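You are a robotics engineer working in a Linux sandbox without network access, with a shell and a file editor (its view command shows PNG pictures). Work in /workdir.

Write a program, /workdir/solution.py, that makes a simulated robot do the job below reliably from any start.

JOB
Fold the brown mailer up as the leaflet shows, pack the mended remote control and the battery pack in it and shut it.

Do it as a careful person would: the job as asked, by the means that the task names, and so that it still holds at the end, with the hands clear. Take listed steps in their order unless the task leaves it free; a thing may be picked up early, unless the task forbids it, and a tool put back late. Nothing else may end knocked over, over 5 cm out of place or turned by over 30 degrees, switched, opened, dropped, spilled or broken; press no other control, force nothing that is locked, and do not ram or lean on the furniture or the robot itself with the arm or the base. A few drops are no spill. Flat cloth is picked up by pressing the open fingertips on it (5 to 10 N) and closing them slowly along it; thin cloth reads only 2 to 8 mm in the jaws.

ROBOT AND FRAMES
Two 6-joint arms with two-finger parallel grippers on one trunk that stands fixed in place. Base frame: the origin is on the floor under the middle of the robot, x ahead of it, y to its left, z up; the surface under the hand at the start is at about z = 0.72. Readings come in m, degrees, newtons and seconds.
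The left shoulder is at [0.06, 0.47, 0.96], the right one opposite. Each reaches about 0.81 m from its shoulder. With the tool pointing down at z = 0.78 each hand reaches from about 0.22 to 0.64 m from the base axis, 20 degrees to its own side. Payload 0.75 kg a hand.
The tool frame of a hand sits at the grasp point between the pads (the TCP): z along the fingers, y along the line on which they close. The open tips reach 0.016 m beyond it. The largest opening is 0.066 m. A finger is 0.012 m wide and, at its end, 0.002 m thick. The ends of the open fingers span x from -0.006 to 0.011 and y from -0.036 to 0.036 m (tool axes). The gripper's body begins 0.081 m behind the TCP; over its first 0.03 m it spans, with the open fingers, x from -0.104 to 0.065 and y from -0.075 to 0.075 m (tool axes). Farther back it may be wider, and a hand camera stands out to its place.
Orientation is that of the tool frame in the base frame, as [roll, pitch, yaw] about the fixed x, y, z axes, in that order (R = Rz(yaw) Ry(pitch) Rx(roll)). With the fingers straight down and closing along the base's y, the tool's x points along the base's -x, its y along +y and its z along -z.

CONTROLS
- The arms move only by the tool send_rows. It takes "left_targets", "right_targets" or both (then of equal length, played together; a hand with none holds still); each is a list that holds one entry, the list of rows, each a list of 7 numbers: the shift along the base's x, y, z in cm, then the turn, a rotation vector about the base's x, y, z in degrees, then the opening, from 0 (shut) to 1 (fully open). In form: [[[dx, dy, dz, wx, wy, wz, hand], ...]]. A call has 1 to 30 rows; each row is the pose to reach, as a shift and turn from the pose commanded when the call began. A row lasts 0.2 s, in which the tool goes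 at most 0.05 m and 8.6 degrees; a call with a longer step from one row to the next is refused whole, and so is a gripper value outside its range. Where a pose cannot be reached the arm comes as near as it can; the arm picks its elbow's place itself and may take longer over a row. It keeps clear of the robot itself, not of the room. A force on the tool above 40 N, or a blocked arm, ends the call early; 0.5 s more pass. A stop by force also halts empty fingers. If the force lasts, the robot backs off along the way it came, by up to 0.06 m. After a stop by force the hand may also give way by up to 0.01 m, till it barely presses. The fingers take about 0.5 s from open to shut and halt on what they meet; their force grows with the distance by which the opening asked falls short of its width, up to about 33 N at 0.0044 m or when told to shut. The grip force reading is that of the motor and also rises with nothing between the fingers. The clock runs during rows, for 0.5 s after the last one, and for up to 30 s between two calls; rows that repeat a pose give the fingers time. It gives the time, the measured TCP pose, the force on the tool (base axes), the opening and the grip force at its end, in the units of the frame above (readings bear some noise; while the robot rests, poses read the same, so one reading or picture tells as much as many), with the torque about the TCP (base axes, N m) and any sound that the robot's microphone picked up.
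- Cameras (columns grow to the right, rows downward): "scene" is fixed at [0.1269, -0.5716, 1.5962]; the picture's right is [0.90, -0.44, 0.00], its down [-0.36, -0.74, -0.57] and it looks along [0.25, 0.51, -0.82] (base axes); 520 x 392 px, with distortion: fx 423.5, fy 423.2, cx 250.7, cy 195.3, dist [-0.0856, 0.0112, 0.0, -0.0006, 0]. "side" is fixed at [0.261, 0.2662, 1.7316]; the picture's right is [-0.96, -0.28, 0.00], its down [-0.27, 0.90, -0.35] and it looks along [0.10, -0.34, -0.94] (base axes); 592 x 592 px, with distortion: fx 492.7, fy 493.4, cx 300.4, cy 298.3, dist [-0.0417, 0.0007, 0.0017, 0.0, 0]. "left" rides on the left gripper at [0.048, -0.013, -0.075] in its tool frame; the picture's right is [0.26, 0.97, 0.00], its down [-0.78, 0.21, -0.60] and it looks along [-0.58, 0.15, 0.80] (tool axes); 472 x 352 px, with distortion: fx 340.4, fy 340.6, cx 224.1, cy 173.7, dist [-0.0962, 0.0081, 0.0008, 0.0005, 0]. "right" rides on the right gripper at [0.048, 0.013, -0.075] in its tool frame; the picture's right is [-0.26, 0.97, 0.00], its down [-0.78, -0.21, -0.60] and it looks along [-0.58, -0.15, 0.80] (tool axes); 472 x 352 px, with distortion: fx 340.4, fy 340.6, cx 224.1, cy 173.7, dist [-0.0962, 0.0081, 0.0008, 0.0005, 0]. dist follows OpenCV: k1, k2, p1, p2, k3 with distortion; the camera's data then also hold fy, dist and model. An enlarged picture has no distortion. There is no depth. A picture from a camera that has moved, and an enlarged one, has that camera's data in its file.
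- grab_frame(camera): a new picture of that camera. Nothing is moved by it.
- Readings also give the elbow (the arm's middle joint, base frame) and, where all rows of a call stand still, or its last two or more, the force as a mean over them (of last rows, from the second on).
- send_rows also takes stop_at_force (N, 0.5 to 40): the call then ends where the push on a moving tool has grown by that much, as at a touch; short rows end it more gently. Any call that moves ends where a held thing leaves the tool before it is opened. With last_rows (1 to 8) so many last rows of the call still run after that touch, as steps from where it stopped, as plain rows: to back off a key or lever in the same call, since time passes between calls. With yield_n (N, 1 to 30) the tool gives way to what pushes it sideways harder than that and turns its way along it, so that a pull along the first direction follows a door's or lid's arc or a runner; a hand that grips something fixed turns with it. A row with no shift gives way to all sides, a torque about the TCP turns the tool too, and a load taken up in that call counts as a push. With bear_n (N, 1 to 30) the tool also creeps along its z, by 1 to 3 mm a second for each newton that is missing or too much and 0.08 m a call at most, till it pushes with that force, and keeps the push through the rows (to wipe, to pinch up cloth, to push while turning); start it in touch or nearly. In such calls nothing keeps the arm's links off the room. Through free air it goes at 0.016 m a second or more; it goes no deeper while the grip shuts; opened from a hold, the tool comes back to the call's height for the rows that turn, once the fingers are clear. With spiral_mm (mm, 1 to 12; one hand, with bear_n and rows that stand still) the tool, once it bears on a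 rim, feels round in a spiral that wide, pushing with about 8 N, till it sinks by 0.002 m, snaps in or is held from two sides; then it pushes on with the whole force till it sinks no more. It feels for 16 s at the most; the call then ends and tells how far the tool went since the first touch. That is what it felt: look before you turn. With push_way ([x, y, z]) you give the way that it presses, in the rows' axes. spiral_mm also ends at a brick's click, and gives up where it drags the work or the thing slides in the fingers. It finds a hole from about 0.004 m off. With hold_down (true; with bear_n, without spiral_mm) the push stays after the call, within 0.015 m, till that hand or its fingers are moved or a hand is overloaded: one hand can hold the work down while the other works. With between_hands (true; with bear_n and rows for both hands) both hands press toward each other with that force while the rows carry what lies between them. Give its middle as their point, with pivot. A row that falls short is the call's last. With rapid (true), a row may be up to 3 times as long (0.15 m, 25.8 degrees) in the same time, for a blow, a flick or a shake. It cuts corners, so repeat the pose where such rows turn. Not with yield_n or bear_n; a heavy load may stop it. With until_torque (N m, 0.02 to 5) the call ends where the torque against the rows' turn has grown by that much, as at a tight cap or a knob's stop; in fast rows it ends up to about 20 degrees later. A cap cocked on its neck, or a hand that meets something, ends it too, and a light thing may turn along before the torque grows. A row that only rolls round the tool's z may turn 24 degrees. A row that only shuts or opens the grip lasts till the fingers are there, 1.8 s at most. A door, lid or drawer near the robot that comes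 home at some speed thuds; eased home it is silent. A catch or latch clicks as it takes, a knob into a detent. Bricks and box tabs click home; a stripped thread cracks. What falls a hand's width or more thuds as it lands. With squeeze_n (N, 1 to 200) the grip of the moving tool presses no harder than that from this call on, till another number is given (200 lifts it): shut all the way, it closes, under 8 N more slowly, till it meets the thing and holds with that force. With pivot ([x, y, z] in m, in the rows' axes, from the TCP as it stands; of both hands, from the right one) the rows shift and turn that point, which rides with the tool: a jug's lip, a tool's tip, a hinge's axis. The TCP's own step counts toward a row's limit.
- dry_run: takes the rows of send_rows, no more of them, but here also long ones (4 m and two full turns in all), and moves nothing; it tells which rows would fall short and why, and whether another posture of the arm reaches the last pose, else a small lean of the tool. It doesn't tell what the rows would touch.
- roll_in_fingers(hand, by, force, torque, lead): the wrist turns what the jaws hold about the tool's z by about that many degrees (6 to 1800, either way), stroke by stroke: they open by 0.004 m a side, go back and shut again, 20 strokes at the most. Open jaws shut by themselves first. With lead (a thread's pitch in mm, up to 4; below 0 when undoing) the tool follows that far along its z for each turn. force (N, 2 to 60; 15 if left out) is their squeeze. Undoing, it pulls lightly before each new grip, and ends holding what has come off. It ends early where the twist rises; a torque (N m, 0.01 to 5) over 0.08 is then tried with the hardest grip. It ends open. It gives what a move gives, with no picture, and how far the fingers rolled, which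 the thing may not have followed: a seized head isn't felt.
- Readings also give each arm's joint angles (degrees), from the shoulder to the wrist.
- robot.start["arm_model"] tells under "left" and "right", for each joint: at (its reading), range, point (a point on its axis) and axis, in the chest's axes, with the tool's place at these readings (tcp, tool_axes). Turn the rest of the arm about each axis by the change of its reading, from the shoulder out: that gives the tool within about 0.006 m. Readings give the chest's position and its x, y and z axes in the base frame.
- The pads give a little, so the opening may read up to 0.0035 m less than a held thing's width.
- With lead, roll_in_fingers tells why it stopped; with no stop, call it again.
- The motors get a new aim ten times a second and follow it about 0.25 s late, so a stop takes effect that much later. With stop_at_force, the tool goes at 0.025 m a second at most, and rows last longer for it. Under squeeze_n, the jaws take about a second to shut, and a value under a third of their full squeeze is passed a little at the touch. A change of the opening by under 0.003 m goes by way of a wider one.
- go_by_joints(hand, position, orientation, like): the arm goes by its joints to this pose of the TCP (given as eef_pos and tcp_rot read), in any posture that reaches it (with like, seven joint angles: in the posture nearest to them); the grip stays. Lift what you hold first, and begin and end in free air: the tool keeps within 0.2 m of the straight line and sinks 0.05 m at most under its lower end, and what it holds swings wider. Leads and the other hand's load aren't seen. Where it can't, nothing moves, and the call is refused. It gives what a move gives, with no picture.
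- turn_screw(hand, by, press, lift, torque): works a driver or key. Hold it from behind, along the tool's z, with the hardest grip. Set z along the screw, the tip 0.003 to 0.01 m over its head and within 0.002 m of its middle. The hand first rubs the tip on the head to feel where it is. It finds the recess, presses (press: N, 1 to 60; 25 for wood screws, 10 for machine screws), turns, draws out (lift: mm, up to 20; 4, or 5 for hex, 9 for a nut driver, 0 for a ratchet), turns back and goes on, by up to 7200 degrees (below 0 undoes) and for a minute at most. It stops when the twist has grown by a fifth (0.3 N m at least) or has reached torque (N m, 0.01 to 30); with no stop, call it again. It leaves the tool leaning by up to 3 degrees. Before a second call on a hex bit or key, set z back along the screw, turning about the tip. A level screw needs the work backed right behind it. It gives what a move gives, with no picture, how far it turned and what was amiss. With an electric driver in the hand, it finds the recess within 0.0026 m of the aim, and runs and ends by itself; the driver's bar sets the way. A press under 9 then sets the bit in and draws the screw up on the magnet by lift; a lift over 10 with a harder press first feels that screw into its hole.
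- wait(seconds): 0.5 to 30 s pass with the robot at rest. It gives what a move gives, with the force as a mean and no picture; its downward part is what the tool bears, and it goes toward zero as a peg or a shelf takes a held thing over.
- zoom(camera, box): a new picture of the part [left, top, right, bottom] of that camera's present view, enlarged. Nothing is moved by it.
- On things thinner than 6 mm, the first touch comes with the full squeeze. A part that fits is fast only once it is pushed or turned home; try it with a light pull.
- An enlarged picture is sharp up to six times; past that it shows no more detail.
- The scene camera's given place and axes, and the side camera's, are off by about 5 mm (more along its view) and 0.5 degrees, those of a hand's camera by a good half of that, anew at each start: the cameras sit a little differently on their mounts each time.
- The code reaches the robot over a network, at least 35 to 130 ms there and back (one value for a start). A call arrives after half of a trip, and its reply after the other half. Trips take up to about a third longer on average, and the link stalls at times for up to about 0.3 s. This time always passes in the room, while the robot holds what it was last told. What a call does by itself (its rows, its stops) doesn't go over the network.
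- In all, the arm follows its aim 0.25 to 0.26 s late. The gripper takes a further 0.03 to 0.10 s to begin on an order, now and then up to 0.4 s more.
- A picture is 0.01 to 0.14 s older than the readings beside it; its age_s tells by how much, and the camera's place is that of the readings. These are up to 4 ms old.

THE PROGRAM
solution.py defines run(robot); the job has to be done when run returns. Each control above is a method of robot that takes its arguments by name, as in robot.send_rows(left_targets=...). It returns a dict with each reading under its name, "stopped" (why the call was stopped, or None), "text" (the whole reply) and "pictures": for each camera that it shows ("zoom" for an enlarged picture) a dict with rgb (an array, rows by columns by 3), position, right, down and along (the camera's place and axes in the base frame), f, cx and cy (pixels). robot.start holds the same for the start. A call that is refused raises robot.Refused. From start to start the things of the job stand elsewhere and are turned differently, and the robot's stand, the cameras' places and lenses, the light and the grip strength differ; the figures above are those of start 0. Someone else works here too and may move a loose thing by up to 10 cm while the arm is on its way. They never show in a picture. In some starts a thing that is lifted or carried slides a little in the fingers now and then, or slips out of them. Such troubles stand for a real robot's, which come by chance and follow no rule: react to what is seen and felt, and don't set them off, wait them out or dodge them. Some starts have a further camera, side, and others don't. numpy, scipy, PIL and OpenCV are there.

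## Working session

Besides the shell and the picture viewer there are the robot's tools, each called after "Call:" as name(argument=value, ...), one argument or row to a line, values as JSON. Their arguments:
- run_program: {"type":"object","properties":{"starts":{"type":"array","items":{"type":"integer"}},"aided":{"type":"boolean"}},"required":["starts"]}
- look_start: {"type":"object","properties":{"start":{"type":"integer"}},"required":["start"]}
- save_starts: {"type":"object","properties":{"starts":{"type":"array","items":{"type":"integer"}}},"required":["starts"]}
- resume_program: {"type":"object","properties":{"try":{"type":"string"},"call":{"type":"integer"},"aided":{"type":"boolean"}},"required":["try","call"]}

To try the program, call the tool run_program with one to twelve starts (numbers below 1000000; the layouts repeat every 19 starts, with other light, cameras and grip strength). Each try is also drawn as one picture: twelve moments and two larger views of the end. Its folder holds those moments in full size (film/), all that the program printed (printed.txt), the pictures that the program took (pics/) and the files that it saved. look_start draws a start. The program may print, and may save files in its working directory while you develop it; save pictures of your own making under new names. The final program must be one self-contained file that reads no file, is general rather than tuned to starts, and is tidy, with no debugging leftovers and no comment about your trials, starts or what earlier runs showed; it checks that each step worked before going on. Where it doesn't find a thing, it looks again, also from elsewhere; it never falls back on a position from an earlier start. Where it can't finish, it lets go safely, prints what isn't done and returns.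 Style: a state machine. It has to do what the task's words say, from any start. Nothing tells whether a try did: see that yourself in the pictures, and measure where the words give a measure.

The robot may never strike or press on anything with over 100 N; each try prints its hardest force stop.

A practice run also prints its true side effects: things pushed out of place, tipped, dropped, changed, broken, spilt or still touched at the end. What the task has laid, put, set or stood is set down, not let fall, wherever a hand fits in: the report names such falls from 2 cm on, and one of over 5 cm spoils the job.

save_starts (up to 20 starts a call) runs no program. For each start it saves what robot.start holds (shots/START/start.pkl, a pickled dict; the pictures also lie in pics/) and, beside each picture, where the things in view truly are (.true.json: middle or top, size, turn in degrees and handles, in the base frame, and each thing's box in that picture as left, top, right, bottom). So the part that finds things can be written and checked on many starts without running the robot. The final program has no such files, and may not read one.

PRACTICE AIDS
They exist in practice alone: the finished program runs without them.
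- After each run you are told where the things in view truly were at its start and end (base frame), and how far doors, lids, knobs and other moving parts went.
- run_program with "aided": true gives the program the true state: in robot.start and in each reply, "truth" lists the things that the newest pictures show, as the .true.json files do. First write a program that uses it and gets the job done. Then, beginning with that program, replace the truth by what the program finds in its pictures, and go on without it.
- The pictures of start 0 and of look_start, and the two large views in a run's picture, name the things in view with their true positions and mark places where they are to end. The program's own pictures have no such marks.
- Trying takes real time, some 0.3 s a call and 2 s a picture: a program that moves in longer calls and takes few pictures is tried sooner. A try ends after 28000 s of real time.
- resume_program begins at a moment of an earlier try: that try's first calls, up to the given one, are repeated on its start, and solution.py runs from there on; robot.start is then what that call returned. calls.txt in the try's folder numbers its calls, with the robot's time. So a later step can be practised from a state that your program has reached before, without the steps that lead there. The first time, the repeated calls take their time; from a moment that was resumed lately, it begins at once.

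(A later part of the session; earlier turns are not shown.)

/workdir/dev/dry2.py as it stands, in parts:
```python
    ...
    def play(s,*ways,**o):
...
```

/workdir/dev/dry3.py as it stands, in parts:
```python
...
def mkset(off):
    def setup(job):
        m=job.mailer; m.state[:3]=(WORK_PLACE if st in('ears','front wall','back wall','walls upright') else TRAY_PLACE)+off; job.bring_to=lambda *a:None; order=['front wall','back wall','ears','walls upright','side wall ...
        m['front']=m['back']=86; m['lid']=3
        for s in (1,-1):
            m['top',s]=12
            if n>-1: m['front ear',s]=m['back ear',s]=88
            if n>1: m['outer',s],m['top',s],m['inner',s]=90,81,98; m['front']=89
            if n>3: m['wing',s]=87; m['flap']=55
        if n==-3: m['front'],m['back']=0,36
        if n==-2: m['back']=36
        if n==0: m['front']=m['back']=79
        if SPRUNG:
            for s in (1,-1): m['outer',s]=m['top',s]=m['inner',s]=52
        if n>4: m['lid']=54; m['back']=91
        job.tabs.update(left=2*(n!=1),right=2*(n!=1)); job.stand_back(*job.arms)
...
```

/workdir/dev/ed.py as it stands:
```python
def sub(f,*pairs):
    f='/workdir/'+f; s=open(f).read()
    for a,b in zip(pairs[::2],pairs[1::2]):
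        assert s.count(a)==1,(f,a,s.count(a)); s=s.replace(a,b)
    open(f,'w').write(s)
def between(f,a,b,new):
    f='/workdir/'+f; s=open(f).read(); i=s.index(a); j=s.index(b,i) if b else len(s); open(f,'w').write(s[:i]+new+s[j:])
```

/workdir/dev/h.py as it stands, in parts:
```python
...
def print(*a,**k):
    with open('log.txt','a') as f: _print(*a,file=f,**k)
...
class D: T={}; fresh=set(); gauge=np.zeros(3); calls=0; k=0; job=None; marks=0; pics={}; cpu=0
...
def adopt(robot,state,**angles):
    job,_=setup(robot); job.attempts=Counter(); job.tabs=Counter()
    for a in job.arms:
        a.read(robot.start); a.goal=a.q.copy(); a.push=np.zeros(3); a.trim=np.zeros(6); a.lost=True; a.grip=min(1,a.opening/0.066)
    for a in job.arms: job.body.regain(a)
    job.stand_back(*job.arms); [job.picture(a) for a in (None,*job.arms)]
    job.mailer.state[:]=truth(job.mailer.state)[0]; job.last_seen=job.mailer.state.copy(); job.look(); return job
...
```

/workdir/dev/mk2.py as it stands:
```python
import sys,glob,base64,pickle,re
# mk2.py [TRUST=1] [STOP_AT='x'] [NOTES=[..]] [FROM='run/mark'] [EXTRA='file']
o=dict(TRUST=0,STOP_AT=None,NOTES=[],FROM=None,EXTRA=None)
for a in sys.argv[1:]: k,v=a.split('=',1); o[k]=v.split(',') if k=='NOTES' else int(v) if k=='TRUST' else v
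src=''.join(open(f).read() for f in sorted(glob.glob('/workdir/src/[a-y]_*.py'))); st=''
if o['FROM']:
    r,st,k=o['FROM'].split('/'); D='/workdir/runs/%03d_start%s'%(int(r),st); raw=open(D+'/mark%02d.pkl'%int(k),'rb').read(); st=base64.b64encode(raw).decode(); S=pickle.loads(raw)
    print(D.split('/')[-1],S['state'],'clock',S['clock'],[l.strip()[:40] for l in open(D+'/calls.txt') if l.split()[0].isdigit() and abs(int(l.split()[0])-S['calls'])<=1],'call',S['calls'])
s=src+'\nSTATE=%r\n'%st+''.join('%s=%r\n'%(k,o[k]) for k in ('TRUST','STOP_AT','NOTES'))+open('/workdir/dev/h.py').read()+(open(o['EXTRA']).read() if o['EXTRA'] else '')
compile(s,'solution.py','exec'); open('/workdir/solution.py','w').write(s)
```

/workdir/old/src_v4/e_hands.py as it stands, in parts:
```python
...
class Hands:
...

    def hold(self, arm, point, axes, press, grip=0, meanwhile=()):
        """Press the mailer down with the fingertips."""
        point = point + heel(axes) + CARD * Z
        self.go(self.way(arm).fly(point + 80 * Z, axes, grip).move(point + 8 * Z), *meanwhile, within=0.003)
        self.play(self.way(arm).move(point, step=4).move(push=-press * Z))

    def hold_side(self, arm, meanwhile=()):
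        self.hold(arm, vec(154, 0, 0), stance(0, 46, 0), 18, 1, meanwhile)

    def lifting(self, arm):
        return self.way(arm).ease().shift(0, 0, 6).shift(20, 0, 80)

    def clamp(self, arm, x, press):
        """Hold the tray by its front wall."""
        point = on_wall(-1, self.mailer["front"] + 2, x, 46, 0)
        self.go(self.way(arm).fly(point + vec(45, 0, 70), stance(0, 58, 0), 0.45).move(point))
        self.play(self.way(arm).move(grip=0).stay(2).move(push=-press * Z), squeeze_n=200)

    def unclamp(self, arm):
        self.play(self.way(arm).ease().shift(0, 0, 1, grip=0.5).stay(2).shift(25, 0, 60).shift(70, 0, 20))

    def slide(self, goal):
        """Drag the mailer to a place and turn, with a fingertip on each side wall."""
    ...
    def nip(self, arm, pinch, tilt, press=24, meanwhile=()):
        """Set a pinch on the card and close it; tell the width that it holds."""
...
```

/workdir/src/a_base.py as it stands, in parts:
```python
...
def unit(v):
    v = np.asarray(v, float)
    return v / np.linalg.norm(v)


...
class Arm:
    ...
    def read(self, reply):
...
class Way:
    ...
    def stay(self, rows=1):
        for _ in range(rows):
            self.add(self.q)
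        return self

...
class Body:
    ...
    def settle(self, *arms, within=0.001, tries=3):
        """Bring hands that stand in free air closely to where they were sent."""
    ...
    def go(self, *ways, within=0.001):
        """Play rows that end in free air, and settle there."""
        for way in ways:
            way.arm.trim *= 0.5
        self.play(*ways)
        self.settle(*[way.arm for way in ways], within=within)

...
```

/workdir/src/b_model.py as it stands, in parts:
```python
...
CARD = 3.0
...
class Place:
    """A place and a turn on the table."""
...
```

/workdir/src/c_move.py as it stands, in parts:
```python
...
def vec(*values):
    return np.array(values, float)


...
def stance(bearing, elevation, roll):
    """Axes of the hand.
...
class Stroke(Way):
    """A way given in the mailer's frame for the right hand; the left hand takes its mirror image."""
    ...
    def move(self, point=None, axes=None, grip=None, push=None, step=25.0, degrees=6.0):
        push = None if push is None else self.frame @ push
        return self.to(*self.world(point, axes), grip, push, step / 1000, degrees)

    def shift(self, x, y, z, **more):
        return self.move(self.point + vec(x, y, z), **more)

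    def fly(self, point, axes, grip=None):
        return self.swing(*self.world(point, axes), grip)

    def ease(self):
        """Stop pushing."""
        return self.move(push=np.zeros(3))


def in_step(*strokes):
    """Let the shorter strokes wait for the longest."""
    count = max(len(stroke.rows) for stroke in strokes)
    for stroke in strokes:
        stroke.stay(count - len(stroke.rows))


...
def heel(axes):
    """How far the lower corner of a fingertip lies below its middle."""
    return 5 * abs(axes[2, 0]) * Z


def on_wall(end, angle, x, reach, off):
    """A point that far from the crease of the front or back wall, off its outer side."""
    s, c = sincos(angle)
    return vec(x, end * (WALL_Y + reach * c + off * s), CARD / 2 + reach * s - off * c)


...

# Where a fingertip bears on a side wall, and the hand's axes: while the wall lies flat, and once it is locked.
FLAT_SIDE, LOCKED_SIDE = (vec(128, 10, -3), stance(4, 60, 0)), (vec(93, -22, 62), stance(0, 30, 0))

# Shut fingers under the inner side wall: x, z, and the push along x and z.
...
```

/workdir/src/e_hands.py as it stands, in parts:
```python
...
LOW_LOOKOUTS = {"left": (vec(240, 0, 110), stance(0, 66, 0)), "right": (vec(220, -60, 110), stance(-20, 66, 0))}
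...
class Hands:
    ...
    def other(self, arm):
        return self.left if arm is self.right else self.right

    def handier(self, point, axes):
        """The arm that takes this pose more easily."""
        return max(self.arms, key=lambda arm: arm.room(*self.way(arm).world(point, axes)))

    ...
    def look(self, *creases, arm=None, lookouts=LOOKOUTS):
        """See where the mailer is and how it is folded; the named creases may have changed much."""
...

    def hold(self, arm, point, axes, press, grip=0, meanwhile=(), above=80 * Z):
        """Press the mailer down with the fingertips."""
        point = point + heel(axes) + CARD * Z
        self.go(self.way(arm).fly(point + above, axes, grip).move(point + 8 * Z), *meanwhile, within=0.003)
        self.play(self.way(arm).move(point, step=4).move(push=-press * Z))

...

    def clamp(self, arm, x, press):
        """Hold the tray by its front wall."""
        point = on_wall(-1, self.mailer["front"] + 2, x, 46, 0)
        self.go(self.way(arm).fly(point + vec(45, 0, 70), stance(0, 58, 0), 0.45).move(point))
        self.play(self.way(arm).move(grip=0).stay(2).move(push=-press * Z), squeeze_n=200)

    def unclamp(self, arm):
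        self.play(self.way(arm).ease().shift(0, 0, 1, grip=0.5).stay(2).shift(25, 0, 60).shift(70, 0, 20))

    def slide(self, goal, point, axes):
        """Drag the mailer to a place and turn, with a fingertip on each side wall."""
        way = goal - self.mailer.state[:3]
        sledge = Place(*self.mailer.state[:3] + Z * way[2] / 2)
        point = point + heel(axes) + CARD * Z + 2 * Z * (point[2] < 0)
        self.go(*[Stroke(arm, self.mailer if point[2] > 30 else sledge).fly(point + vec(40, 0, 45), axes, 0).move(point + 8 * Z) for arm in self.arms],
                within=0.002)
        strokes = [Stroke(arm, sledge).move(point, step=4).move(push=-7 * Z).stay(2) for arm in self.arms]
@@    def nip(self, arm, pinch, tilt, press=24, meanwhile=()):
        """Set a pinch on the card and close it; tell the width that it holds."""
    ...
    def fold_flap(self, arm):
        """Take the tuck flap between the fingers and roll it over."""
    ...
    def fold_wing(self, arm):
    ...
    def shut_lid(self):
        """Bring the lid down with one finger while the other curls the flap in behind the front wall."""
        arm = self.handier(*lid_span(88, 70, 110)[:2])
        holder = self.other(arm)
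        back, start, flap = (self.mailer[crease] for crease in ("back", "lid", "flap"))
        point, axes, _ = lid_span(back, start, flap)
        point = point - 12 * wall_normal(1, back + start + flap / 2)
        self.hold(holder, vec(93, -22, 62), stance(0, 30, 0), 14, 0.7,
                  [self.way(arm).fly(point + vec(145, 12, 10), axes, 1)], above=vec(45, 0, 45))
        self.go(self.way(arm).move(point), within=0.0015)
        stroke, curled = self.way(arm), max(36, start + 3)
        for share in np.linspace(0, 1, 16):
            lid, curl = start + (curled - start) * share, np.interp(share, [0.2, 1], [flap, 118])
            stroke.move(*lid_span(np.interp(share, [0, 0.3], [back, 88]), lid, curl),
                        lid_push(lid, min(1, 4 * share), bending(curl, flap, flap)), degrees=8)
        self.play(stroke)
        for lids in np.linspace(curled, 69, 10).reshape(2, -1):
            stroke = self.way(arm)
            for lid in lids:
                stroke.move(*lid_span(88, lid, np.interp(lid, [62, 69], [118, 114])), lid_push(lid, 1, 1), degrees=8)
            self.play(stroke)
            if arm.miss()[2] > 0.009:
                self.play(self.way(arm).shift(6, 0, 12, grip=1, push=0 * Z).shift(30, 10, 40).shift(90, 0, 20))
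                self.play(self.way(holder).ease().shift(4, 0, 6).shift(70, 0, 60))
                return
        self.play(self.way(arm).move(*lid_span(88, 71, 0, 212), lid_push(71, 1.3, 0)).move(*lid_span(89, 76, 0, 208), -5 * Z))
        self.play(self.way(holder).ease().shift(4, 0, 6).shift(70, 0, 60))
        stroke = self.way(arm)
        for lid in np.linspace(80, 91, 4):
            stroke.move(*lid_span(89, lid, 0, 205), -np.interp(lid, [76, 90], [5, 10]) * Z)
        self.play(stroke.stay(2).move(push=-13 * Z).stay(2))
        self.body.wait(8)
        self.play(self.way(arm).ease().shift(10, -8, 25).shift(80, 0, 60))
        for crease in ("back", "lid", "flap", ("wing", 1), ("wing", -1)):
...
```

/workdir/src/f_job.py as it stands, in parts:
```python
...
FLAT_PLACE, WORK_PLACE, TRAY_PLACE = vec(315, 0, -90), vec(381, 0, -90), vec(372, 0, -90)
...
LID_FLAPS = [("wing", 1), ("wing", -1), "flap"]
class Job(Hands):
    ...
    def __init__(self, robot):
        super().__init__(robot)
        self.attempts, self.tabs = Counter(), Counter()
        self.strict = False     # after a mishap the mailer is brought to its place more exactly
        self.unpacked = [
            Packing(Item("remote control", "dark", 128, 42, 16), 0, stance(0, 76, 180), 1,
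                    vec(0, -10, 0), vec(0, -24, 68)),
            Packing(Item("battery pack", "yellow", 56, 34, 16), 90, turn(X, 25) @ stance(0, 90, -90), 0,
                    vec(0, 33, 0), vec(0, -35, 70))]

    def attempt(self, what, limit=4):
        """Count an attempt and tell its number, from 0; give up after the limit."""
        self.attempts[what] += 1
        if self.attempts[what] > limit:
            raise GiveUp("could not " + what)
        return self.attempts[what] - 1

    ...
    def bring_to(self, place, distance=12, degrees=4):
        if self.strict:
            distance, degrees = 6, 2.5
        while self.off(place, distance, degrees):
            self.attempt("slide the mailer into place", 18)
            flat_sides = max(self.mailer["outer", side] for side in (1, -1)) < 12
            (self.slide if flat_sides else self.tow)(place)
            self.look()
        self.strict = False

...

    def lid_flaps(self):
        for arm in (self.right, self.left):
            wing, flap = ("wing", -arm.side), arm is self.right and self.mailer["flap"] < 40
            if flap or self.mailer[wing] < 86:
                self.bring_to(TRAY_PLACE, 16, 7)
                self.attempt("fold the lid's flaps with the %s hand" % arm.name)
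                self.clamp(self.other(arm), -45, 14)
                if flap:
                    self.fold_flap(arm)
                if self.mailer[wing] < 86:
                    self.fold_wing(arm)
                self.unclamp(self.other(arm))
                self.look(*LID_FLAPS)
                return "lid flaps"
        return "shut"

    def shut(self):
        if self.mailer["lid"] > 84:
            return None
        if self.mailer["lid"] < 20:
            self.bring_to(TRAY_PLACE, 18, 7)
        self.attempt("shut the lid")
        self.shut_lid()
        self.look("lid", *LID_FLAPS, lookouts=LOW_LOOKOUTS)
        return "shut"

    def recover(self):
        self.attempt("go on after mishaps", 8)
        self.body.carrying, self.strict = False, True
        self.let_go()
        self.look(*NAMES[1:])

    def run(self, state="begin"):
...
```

```bash
cd /workdir && python3 - <<'E'
exec(open('dev/ed.py').read())
sub('src/c_move.py','''# Where a fingertip bears on a side wall, and the hand's axes: while the wall lies flat, and once it is locked.
FLAT_SIDE, LOCKED_SIDE = (vec(128, 10, -3), stance(4, 60, 0)), (vec(93, -22, 62), stance(0, 30, 0))
''','''# Where fingertips bear on a side wall, and the hand's axes: while the wall lies flat, and once it is locked.
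FLAT_SIDE, LOCKED_SIDE = (vec(128, 10, 4.5), stance(4, 60, 0)), (vec(93, -22, 69.3), stance(0, 30, 0))
''')
between('src/e_hands.py','    def hold(','    def clamp(','''    def hold(self, arm, point, axes, press, grip=0, meanwhile=()):
        """Press the mailer down with the fingertips."""
        point = point + heel(axes) + CARD * Z
        self.go(self.way(arm).fly(point + 80 * Z, axes, grip).move(point + 8 * Z), *meanwhile, within=0.003)
        self.play(self.way(arm).move(point, step=4).move(push=-press * Z))

    def hold_side(self, arm, meanwhile=()):
        self.hold(arm, vec(154, 0, 0), stance(0, 46, 0), 18, 1, meanwhile)

    def hold_top(self, arm, meanwhile=()):
        """Press on the top of a locked side wall, clear of the lid."""
        point, axes = LOCKED_SIDE
        self.go(self.way(arm).fly(point + vec(45, 0, 45), axes, 0.7).move(point + 8 * Z), *meanwhile)
        self.play(self.way(arm).move(point, step=4).move(push=-14 * Z))

    def lifting(self, arm):
        return self.way(arm).ease().shift(0, 0, 6).shift(20, 0, 80)

    def leaving(self, arm):
        return self.way(arm).ease().shift(2, 0, 6).shift(70, 0, 60)

''')
between('src/e_hands.py','    def slide(','def nip(','''    def slide(self, goal, side):
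        """Drag the mailer to a place and turn, with a fingertip on each side wall."""
        way, (point, axes) = goal - self.mailer.state[:3], side
        sledge = Place(*self.mailer.state[:3] + Z * way[2] / 2 * (side is FLAT_SIDE))
        self.go(*[Stroke(arm, sledge).fly(point + vec(25, 0, 50), axes, 0).move(point + 8 * Z) for arm in self.arms],
                within=0.0015)
        strokes = [Stroke(arm, sledge).move(point, step=4).move(push=-7 * Z).stay(2) for arm in self.arms]
        count = int(max(np.linalg.norm(way[:2]) / 10, abs(way[2]) / 3)) + 1
        for _ in range(count):
            sledge.state += way / count
            for stroke in strokes:
                stroke.move(point, axes, push=2.8 * unit(point - stroke.point) - 7 * Z)
            in_step(*strokes)
        self.play(*[stroke.stay(2).ease().shift(0, 0, 5).shift(50, 0, 60) for stroke in strokes])
        self.mailer.state[:3] = goal

    def tow(self, goal):
        """Draw the tray to a place and turn by its front wall."""
        axes = stance(0, 58, 0)
        arm = self.handier(on_wall(-1, 88, 20, 46, 0), axes)
        self.clamp(arm, 20, 1)
        stroke, way = self.way(arm), goal - self.mailer.state[:3]
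        point, count = stroke.point, int(max(np.linalg.norm(way[:2]) / 10, abs(way[2]) / 3)) + 1
        for _ in range(count):
            self.mailer.state[:3] += way / count
            stroke.move(point, axes)
        self.play(stroke.stay(2))
        self.body.settle(arm, within=0.002)
        self.unclamp(arm)

    ''')
sub('src/e_hands.py','''        self.hold(holder, vec(93, -22, 62), stance(0, 30, 0), 14, 0.7,
                  [self.way(arm).fly(point + vec(145, 12, 10), axes, 1)], above=vec(45, 0, 45))
''','''        self.hold_top(holder, [self.way(arm).fly(point + vec(145, 12, 10), axes, 1)])
''','''                self.play(self.way(holder).ease().shift(4, 0, 6).shift(70, 0, 60))
                return
''','''                self.mailer["lid"], self.mailer["flap"] = 28, 68
                return self.play(self.leaving(holder))
''','        self.play(self.way(holder).ease().shift(4, 0, 6).shift(70, 0, 60))\n','        self.play(self.leaving(holder))\n')
sub('src/f_job.py','''            flat_sides = max(self.mailer["outer", side] for side in (1, -1)) < 12
            (self.slide if flat_sides else self.tow)(place)
''','''            sides = [self.mailer["outer", side] for side in (1, -1)]
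            if max(sides) < 12 or min(sides) > 80:
                self.slide(place, FLAT_SIDE if max(sides) < 12 else LOCKED_SIDE)
            else:
                self.tow(place)
''')
between('src/f_job.py','    def lid_flaps(','    def recover(','''    def lid_flaps(self):
        for arm in (self.right, self.left):
            wing = self.mailer["wing", -arm.side] < 86 or arm in self.doubtful_wings
            flap = arm is self.right and self.mailer["flap"] < 40 and self.mailer["lid"] < 18
            if flap or wing:
                self.bring_to(TRAY_PLACE, 16, 7)
                self.attempt("fold the lid's flaps with the %s hand" % arm.name, 5)
                holder, upright = self.other(arm), self.mailer["lid"] < 18
                self.clamp(holder, -45, 14) if upright else self.hold_top(holder)
                if flap:
                    self.fold_flap(arm)
                if wing:
                    self.fold_wing(arm)
                self.doubtful_wings.discard(arm)
                self.unclamp(holder) if upright else self.play(self.leaving(holder))
                self.look("lid", *LID_FLAPS)
                return "lid flaps"
        return "shut"

    def shut(self):
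        if self.mailer["lid"] > 84:
            return None
        self.bring_to(TRAY_PLACE, 18, 7)
        self.attempt("shut the lid")
        self.shut_lid()
        self.look("lid", *LID_FLAPS, lookouts=LOW_LOOKOUTS)
        if self.mailer["lid"] > 42:
            return "shut"
        self.doubtful_wings = set(self.arms)
        return "lid flaps"

''')
sub('src/f_job.py','        self.strict = False     #','        self.doubtful_wings = set()\n        self.strict = False     #')
s=open('dev/dry3.py').read().replace("job.bring_to=lambda *a:None;","job.__dict__.update({} if only and 'slide' in only else dict(bring_to=lambda *a:None));"); open('dev/dry3.py','w').write(s)
E
(python3 dev/dry3.py 'shut' 60 15 "['slide']" > /tmp/d1.txt 2>&1); grep -v "^0 [0-9]* s" /tmp/d1.txt | cut -c1-250
cat > /tmp/x3.py <<'E'
@fin
def run(robot):
    job=adopt(robot,'side walls'); job.unpacked=[]
    bt=job.bring_to; n=[0]
    def b2(p,*a):
        if D.state=='shut' and not n[0]: n[0]=1; job.slide(job.mailer.state[:3]+[8,10,4],LOCKED_SIDE); print('SLID to',job.mailer.state[:3]); job.look()
        bt(p,*a)
    job.bring_to=b2
    job.run('side walls')
E
python3 dev/mk2.py FROM=78/0/15 NOTES=shut_lid,fold_wing,press_side,fold_flap EXTRA=/tmp/x3.py
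```

```text
(60.0, 0, 15.0) The mailer is folded, packed and shut.
(60.0, 0, -15.0) The mailer is folded, packed and shut.
(-60.0, 0, 15.0) 0 shut>bring_to>slide 103 of 14 {'lslab': (-13, 13, 'rail')}
0 shut>bring_to>slide 112 of 20 {'lroom': (1, 0, '[ -52.   28.  139. -154.   48.  174.]'), 'lslab': (-14, 4, 'rail')}
The mailer is folded, packed and shut.
(-60.0, 0, -15.0) 0 shut>bring_to>slide 103 of 14 {'rslab': (-13, 13, 'rail')}
0 shut>bring_to>slide 112 of 20 {'rroom': (1, 0, '[  52.   28.  139.  154.   48. -174.]'), 'rslab': (-14, 4, 'rail')}
The mailer is folded, packed and shut.
(0, 60.0, 15.0) The mailer is folded, packed and shut.
(0, 60.0, -15.0) The mailer is folded, packed and shut.
(0, -60.0, 15.0) The mailer is folded, packed and shut.
(0, -60.0, -15.0) The mailer is folded, packed and shut.
078_start0 walls_upright clock 329.0 ['148 329.1 s grab_frame', '149 329.2 s grab_frame', '150 332.1 s send_rows'] call 149
```

Call:
resume_program(
  try="070_start0",
  call=152,
  aided=true,
)

```text
start 0: the program ran to its end; ended at 889 s after 238 calls; force stops 0; side effects: none; picture: runs/087_start0/film.png
truly, at the start (base frame, m): brown mailer middle [0.339, 0.045, 0.721], turned -97.0 degrees; mended remote control middle [0.27, -0.321, 0.728], turned -86.0 degrees; brown mailer inside top [0.343, 0.044, 0.723], turned -97.0 degrees; battery pack middle [0.475, -0.362, 0.728], turned -88.0 degrees; brown mailer back wall middle [0.428, 0.034, 0.721], turned to -0.0 degrees (shut 90.0, open 0.0); brown mailer front wall middle [0.25, 0.055, 0.721], turned to 0.0 degrees (shut 90.0, open 0.0); brown mailer left outer wall middle [0.354, 0.173, 0.721], turned to -0.0 degrees (shut 90.0, open 0.0); brown mailer right outer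 wall middle [0.324, -0.083, 0.721], turned to -0.0 degrees (shut 90.0, open 0.0); brown mailer left back ear middle [0.441, 0.155, 0.721], turned to 0.0 degrees (shut 90.0, open 0.0); brown mailer right back ear middle [0.412, -0.086, 0.721], turned to 0.0 degrees (shut 90.0, open 0.0); brown mailer left front ear middle [0.265, 0.175, 0.721], turned to -0.0 degrees (shut 90.0, open 0.0); brown mailer left wall top middle [0.358, 0.206, 0.721], turned to 0.0 degrees (shut 90.0, open 0.0); brown mailer right front ear middle [0.237, -0.065, 0.721], turned to -0.0 degrees (shut 90.0, open 0.0); brown mailer lid middle [0.515, 0.024, 0.721], turned to -0.0 degrees (shut 90.0, open 0.0); brown mailer right wall top middle [0.32, -0.117, 0.721], turned to 0.0 degrees (shut 90.0, open 0.0); brown mailer right inner wall middle [0.316, -0.15, 0.721], turned to 0.0 degrees (shut 90.0, open 0.0)
truly, at the end (base frame, m): brown mailer middle [0.368, -0.004, 0.721], turned -89.0 degrees; mended remote control middle [0.27, -0.321, 0.728], turned -86.0 degrees; brown mailer inside top [0.372, -0.004, 0.723], turned -89.0 degrees; battery pack middle [0.475, -0.362, 0.728], turned -88.0 degrees; brown mailer left lid wing middle [0.422, 0.107, 0.841], turned to 1.1 degrees (shut 90.0, open 0.0); brown mailer right lid wing middle [0.416, -0.11, 0.841], turned to 28.7 degrees (shut 90.0, open 0.0); brown mailer tuck flap middle [0.4, -0.003, 0.909], turned to 62.6 degrees (shut 90.0, open 0.0); brown mailer left wall top middle [0.366, 0.091, 0.783], turned to 85.0 degrees (shut 90.0, open 0.0); brown mailer right wall top middle [0.37, -0.099, 0.783], turned to 89.1 degrees (shut 90.0, open 0.0); brown mailer right front ear middle [0.338, -0.1, 0.75], turned to 89.5 degrees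 (shut 90.0, open 0.0); brown mailer left outer wall middle [0.366, 0.095, 0.752], turned to 89.6 degrees (shut 90.0, open 0.0); brown mailer left front ear middle [0.334, 0.09, 0.75], turned to 89.5 degrees (shut 90.0, open 0.0); brown mailer left inner wall middle [0.366, 0.087, 0.753], turned to 94.3 degrees (shut 90.0, open 0.0); brown mailer right outer wall middle [0.37, -0.102, 0.752], turned to 89.6 degrees (shut 90.0, open 0.0); brown mailer right inner wall middle [0.37, -0.095, 0.753], turned to 90.2 degrees (shut 90.0, open 0.0); brown mailer lid middle [0.425, -0.003, 0.84], turned to -0.1 degrees (shut 90.0, open 0.0)
truly, parts that move: brown mailer back wall turns from 90 (shut) to 0 (open) degrees: -0 at the start, -0 to 91.3 on the way, 91.2 at the end; brown mailer front wall turns from 90 (shut) to 0 (open) degrees: 0 at the start, 0 to 91.3 on the way, 91.2 at the end; brown mailer left outer wall turns from 90 (shut) to 0 (open) degrees: -0 at the start, -0 to 90.4 on the way, 89.6 at the end; brown mailer right outer wall turns from 90 (shut) to 0 (open) degrees: -0 at the start, -0 to 90.4 on the way, 89.6 at the end; brown mailer left back ear turns from 90 (shut) to 0 (open) degrees: 0 at the start, 0 to 90 on the way, 89.5 at the end; brown mailer right back ear turns from 90 (shut) to 0 (open) degrees: 0 at the start, 0 to 91 on the way, 89.5 at the end; brown mailer left front ear turns from 90 (shut) to 0 (open) degrees: -0 at the start, -0 to 90 on the way, 89.5 at the end; brown mailer left wall top turns from 90 (shut) to 0 (open) degrees: 0 at the start, 0 to 95.2 on the way, 85 at the end
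1] back=-5 lid=7 flap=-4 Rw=21 q0.93 
look12 672s [395.1   2.2 -88. ]  | err [-0.6  0.  -0. ] back=-5 lid=7 flap=-4 Rw=20 q0.92 
look13 685s [394.4   1.3 -87.5]  | err [-0.9 -0.  -0.1] front=4 back=-5 lid=7 flap=-4 Rw=21 q0.93 
look14 696s [394.3   2.3 -87.9]  | err [-0.6 -0.2  0.2] back=-5 lid=7 flap=-4 Rw=20 Rt=-4 q0.93 
look15 708s [393.8   2.8 -88.3]  | err [-0.2  0.2 -0. ] back=-5 lid=7 flap=-4 Rw=20 Rt=-4 q0.92 
look16 720s [386.2  -0.2 -93.3] Ri=94 | err [-0.6  0.  -0. ] lid=9 flap=-4 Rw=18 Rt=-4 Ri=4 Lt=-4 q0.91 
     fold_wing:1531 r miss [-3.1 -1.4  0.9] F [ 2.3 -2.7  2.1] op 17.2 box [ 46.  -14.1  11.4] back=91 lid=-0 flap=62 Rw=29 Rt=85 Ri=94
     fold_wing:1531 r miss [-1.4  2.  -1.3] F [-1.1  2.3 -3.1] op 53.7 box [ 46.  -13.2  11.4] back=91 lid=-1 flap=62 Rw=29 Rt=85 Ri=94
     fold_wing:1532 r miss [-0.2  2.7  0. ] F [-1.4  3.3 -3.1] op 53.7 box [ 46.1 -13.3  11.4] back=91 lid=-1 Rw=29 Rt=85 Ri=94
look17 752s [431.5 -13.5 -81.9] lid=-0 flap=62 Rw=29 Lw=1 | err [-0.6 -0.   0.2] back=-4 lid=6 Rt=-4 Lt=-4 q0.98 
look18 770s [386.3 -10.  -88.6]  | err [-0.9 -0.  -0.1] back=-4 lid=6 Rt=-6 Ri=6 Lt=-4 q0.94 
look19 782s [381.7 -10.7 -88.8]  | err [-0.7 -0.1  0.1] back=-5 lid=7 Rt=-7 Ri=7 Lt=-4 q0.96 
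     fold_wing:1531 r miss [-2.  -1.4 -0.3] F [ 2.3 -3.   1.9] op 17.6 box [ 46.1 -11.   11.2] back=91 lid=-0 Rt=88 Ri=91
     fold_wing:1531 r miss [-1.   0.4 -2.7] F [-0.2  2.8 -2.9] op 53.7 box [ 46.1 -10.4  11.2] back=91 lid=0 Rt=88 Ri=91
     fold_wing:1532 r miss [-1.3 -0.1 -2.4] F [-0.4  2.9 -2.1] op 53.7 box [ 46.1 -10.4  11.3] back=91 lid=-0 Rt=88 Ri=91
look20 814s [427.1 -21.2 -77.4] lid=-0 flap=62 Rw=28 Lw=1 | err [-0.7  0.1 -0. ] back=-4 lid=6 Rw=8 Rt=-7 Lt=-4 Li=4 q0.93 
look21 835s [382.4  -7.5 -87.4]  | err [-1.3  0.2 -0. ] back=-5 lid=7 Rt=-8 Ri=8 Lt=-4 Li=4 q0.96 
     fold_wing:1531 r miss [-2.4 -1.2  0.8] F [ 1.5 -2.7  1.9] op 17.2 box [ 46.7 -10.   11.4] back=91 lid=-0 Rt=89 Ri=90
     fold_wing:1531 r miss [-0.5 -1.  -3.3] F [-1.3  2.2 -3. ] op 53.8 box [46.6 -9.2 11.5] back=91 lid=0 Rt=89 Ri=90
     fold_wing:1532 r miss [-1.1 -0.7 -2.1] F [-1.5  1.9 -2.7] op 53.8 box [46.6 -9.2 11.5] back=91 lid=-0 Rt=89 Ri=90
look22 868s [427.7 -16.5 -75.9] lid=-0 flap=63 Rw=29 Lw=1 | err [-0.3  0.1  0.1] lid=5 Rw=13 Rt=-8 Lt=-4 Li=4 q0.95 
look23 889s [369.7  -1.3 -88.9]  | err [-1.   0.1  0.2] lid=8 flap=-4 Rw=9 Rt=-8 Ri=8 Lt=-4 Li=4 q0.94 
Not done: could not fold the lid's flaps with the right hand; the steps from 'lid flaps' on are left.
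```

```bash
cd /workdir && cut -c1-220 runs/087_start0/log.txt | head -32
```

```text
look01 390s [366.5  -0.2 -88.7] front=85 back=86 | err [-0.2 -0.5  0.2]  q0.98 
-- m1 side_walls (call 158)
look02 415s [369.9   4.9 -86.8] front=90 Ro=50 | err [ 0.1  1.4 -0.1] Lw=-4 q0.87 
   TEXT heard: click, click
look03 445s [369.5   3.  -87.6] Ro=90 Rt=81 Ri=98 | err [-0.5  0.2 -0. ] Lw=-4 q0.97 
look04 472s [371.    0.9 -87.9] Rbe=90 Lo=50 | err [-0.6 -1.4 -0.1]  q0.77 
   STOP stopped in row 21 (left hand): the held thing left the tool; the commanded 
   TEXT heard: click, click
look05 503s [371.2   0.6 -87.4] Lbe=90 Lo=90 Lt=81 Li=99 | err [-1.   0.3 -0.1]  q0.99 
-- m4 pack (call 211)
-- m5 lid_flaps (call 211)
   STOP stopped in row 23 (right hand): the held thing left the tool; the commanded
   STOP stopped (right hand): the held thing left the tool; the commanded pose is n
     fold_flap:1518 r miss [0.9 0.6 2.4] F [ 0.4 -1.7  3. ] op 10.6 box [ 2.1  3.7 -0.6] flap=108
     fold_flap:1522 r miss [ 1.5 -2.8 -2.7] F [-0.7  3.1 -3.3] op 34.0 box [ 2.   3.7 -0.8] 
     fold_wing:1531 r miss [-1.3 -2.8 -4.7] F [ 3.5 -3.3  2.2] op 17.5 box [-0.7  3.6 -1.4] back=91 lid=-1 Rw=22
     fold_wing:1531 r miss [ 0.5 -0.9 -4.4] F [-1.1  2.4 -3.6] op 54.2 box [-0.7  4.1 -1.2] back=91 lid=-1 Rw=22
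     fold_wing:1532 r miss [-0.4 -0.6 -3.7] F [ 0.4  3.3 -2.5] op 54.2 box [-0.7  4.1 -1.3] back=91 lid=-1 Rw=22
look06 559s [371.8   7.9 -90.1] back=91 lid=-1 flap=53 Rw=22 Lw=1 | err [-1.   0.4  0.1] back=-5 lid=8 flap=-4 Lo=4 q0.97 
     fold_wing:1531 r miss [-3.4 -0.3 -0.6] F [ 1.6 -3.4  1.6] op 17.7 box [ 46.7 -16.1  16. ] back=91 lid=0 flap=61 Rw=29
     fold_wing:1531 r miss [-1.7  1.3 -2.2] F [-1.6  2.7 -2.3] op 54.2 box [ 46.7 -15.1  16.1] back=91 lid=0 flap=61 Rw=29
     fold_wing:1532 r miss [-2.   2.4 -1. ] F [-0.6  2.9 -2.4] op 54.2 box [ 46.6 -15.1  16.1] back=91 lid=0 Rw=29
look07 602s [417.4  -6.8 -73.8] lid=0 flap=61 Rw=29 Lw=1 | err [-0.4  0.1  0.1] back=-4 lid=6 Rw=27 q0.98 
look08 622s [393.9  -0.3 -83.9]  | err [-0.8  0.1  0. ] back=-5 lid=8 flap=-4 Rw=25 q0.86 
look09 634s [395.8   0.9 -86.6]  | err [-0.5  0.2 -0. ] back=-5 lid=8 flap=-4 Rw=22 q0.92 
look10 647s [395.8   0.5 -86.6]  | err [-0.4  0.3  0.1] back=-5 lid=7 flap=-4 Rw=22 q0.92 
look11 660s [396.    0.6 -87.4]  | err [-0.8 -0.1  0.1] back=-5 lid=7 flap=-4 Rw=21 q0.93 
look12 672s [395.1   2.2 -88. ]  | err [-0.6  0.  -0. ] back=-5 lid=7 flap=-4 Rw=20 q0.92 
look13 685s [394.4   1.3 -87.5]  | err [-0.9 -0.  -0.1] front=4 back=-5 lid=7 flap=-4 Rw=21 q0.93 
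look14 696s [394.3   2.3 -87.9]  | err [-0.6 -0.2  0.2] back=-5 lid=7 flap=-4 Rw=20 Rt=-4 q0.93 
look15 708s [393.8   2.8 -88.3]  | err [-0.2  0.2 -0. ] back=-5 lid=7 flap=-4 Rw=20 Rt=-4 q0.92 
look16 720s [386.2  -0.2 -93.3] Ri=94 | err [-0.6  0.  -0. ] lid=9 flap=-4 Rw=18 Rt=-4 Ri=4 Lt=-4 q0.91 
```

View /workdir/runs/087_start0/film.png

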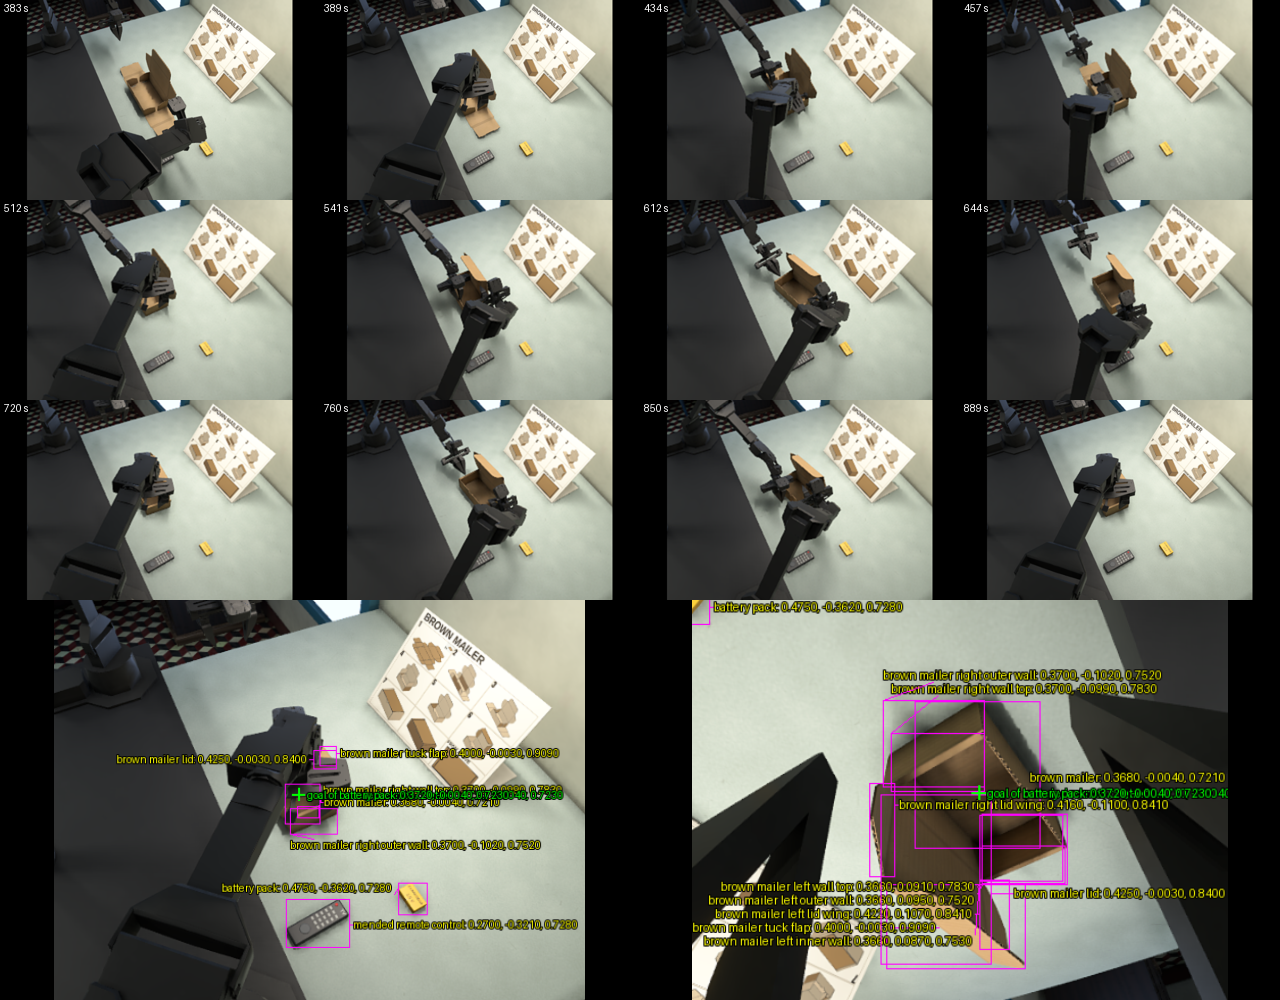

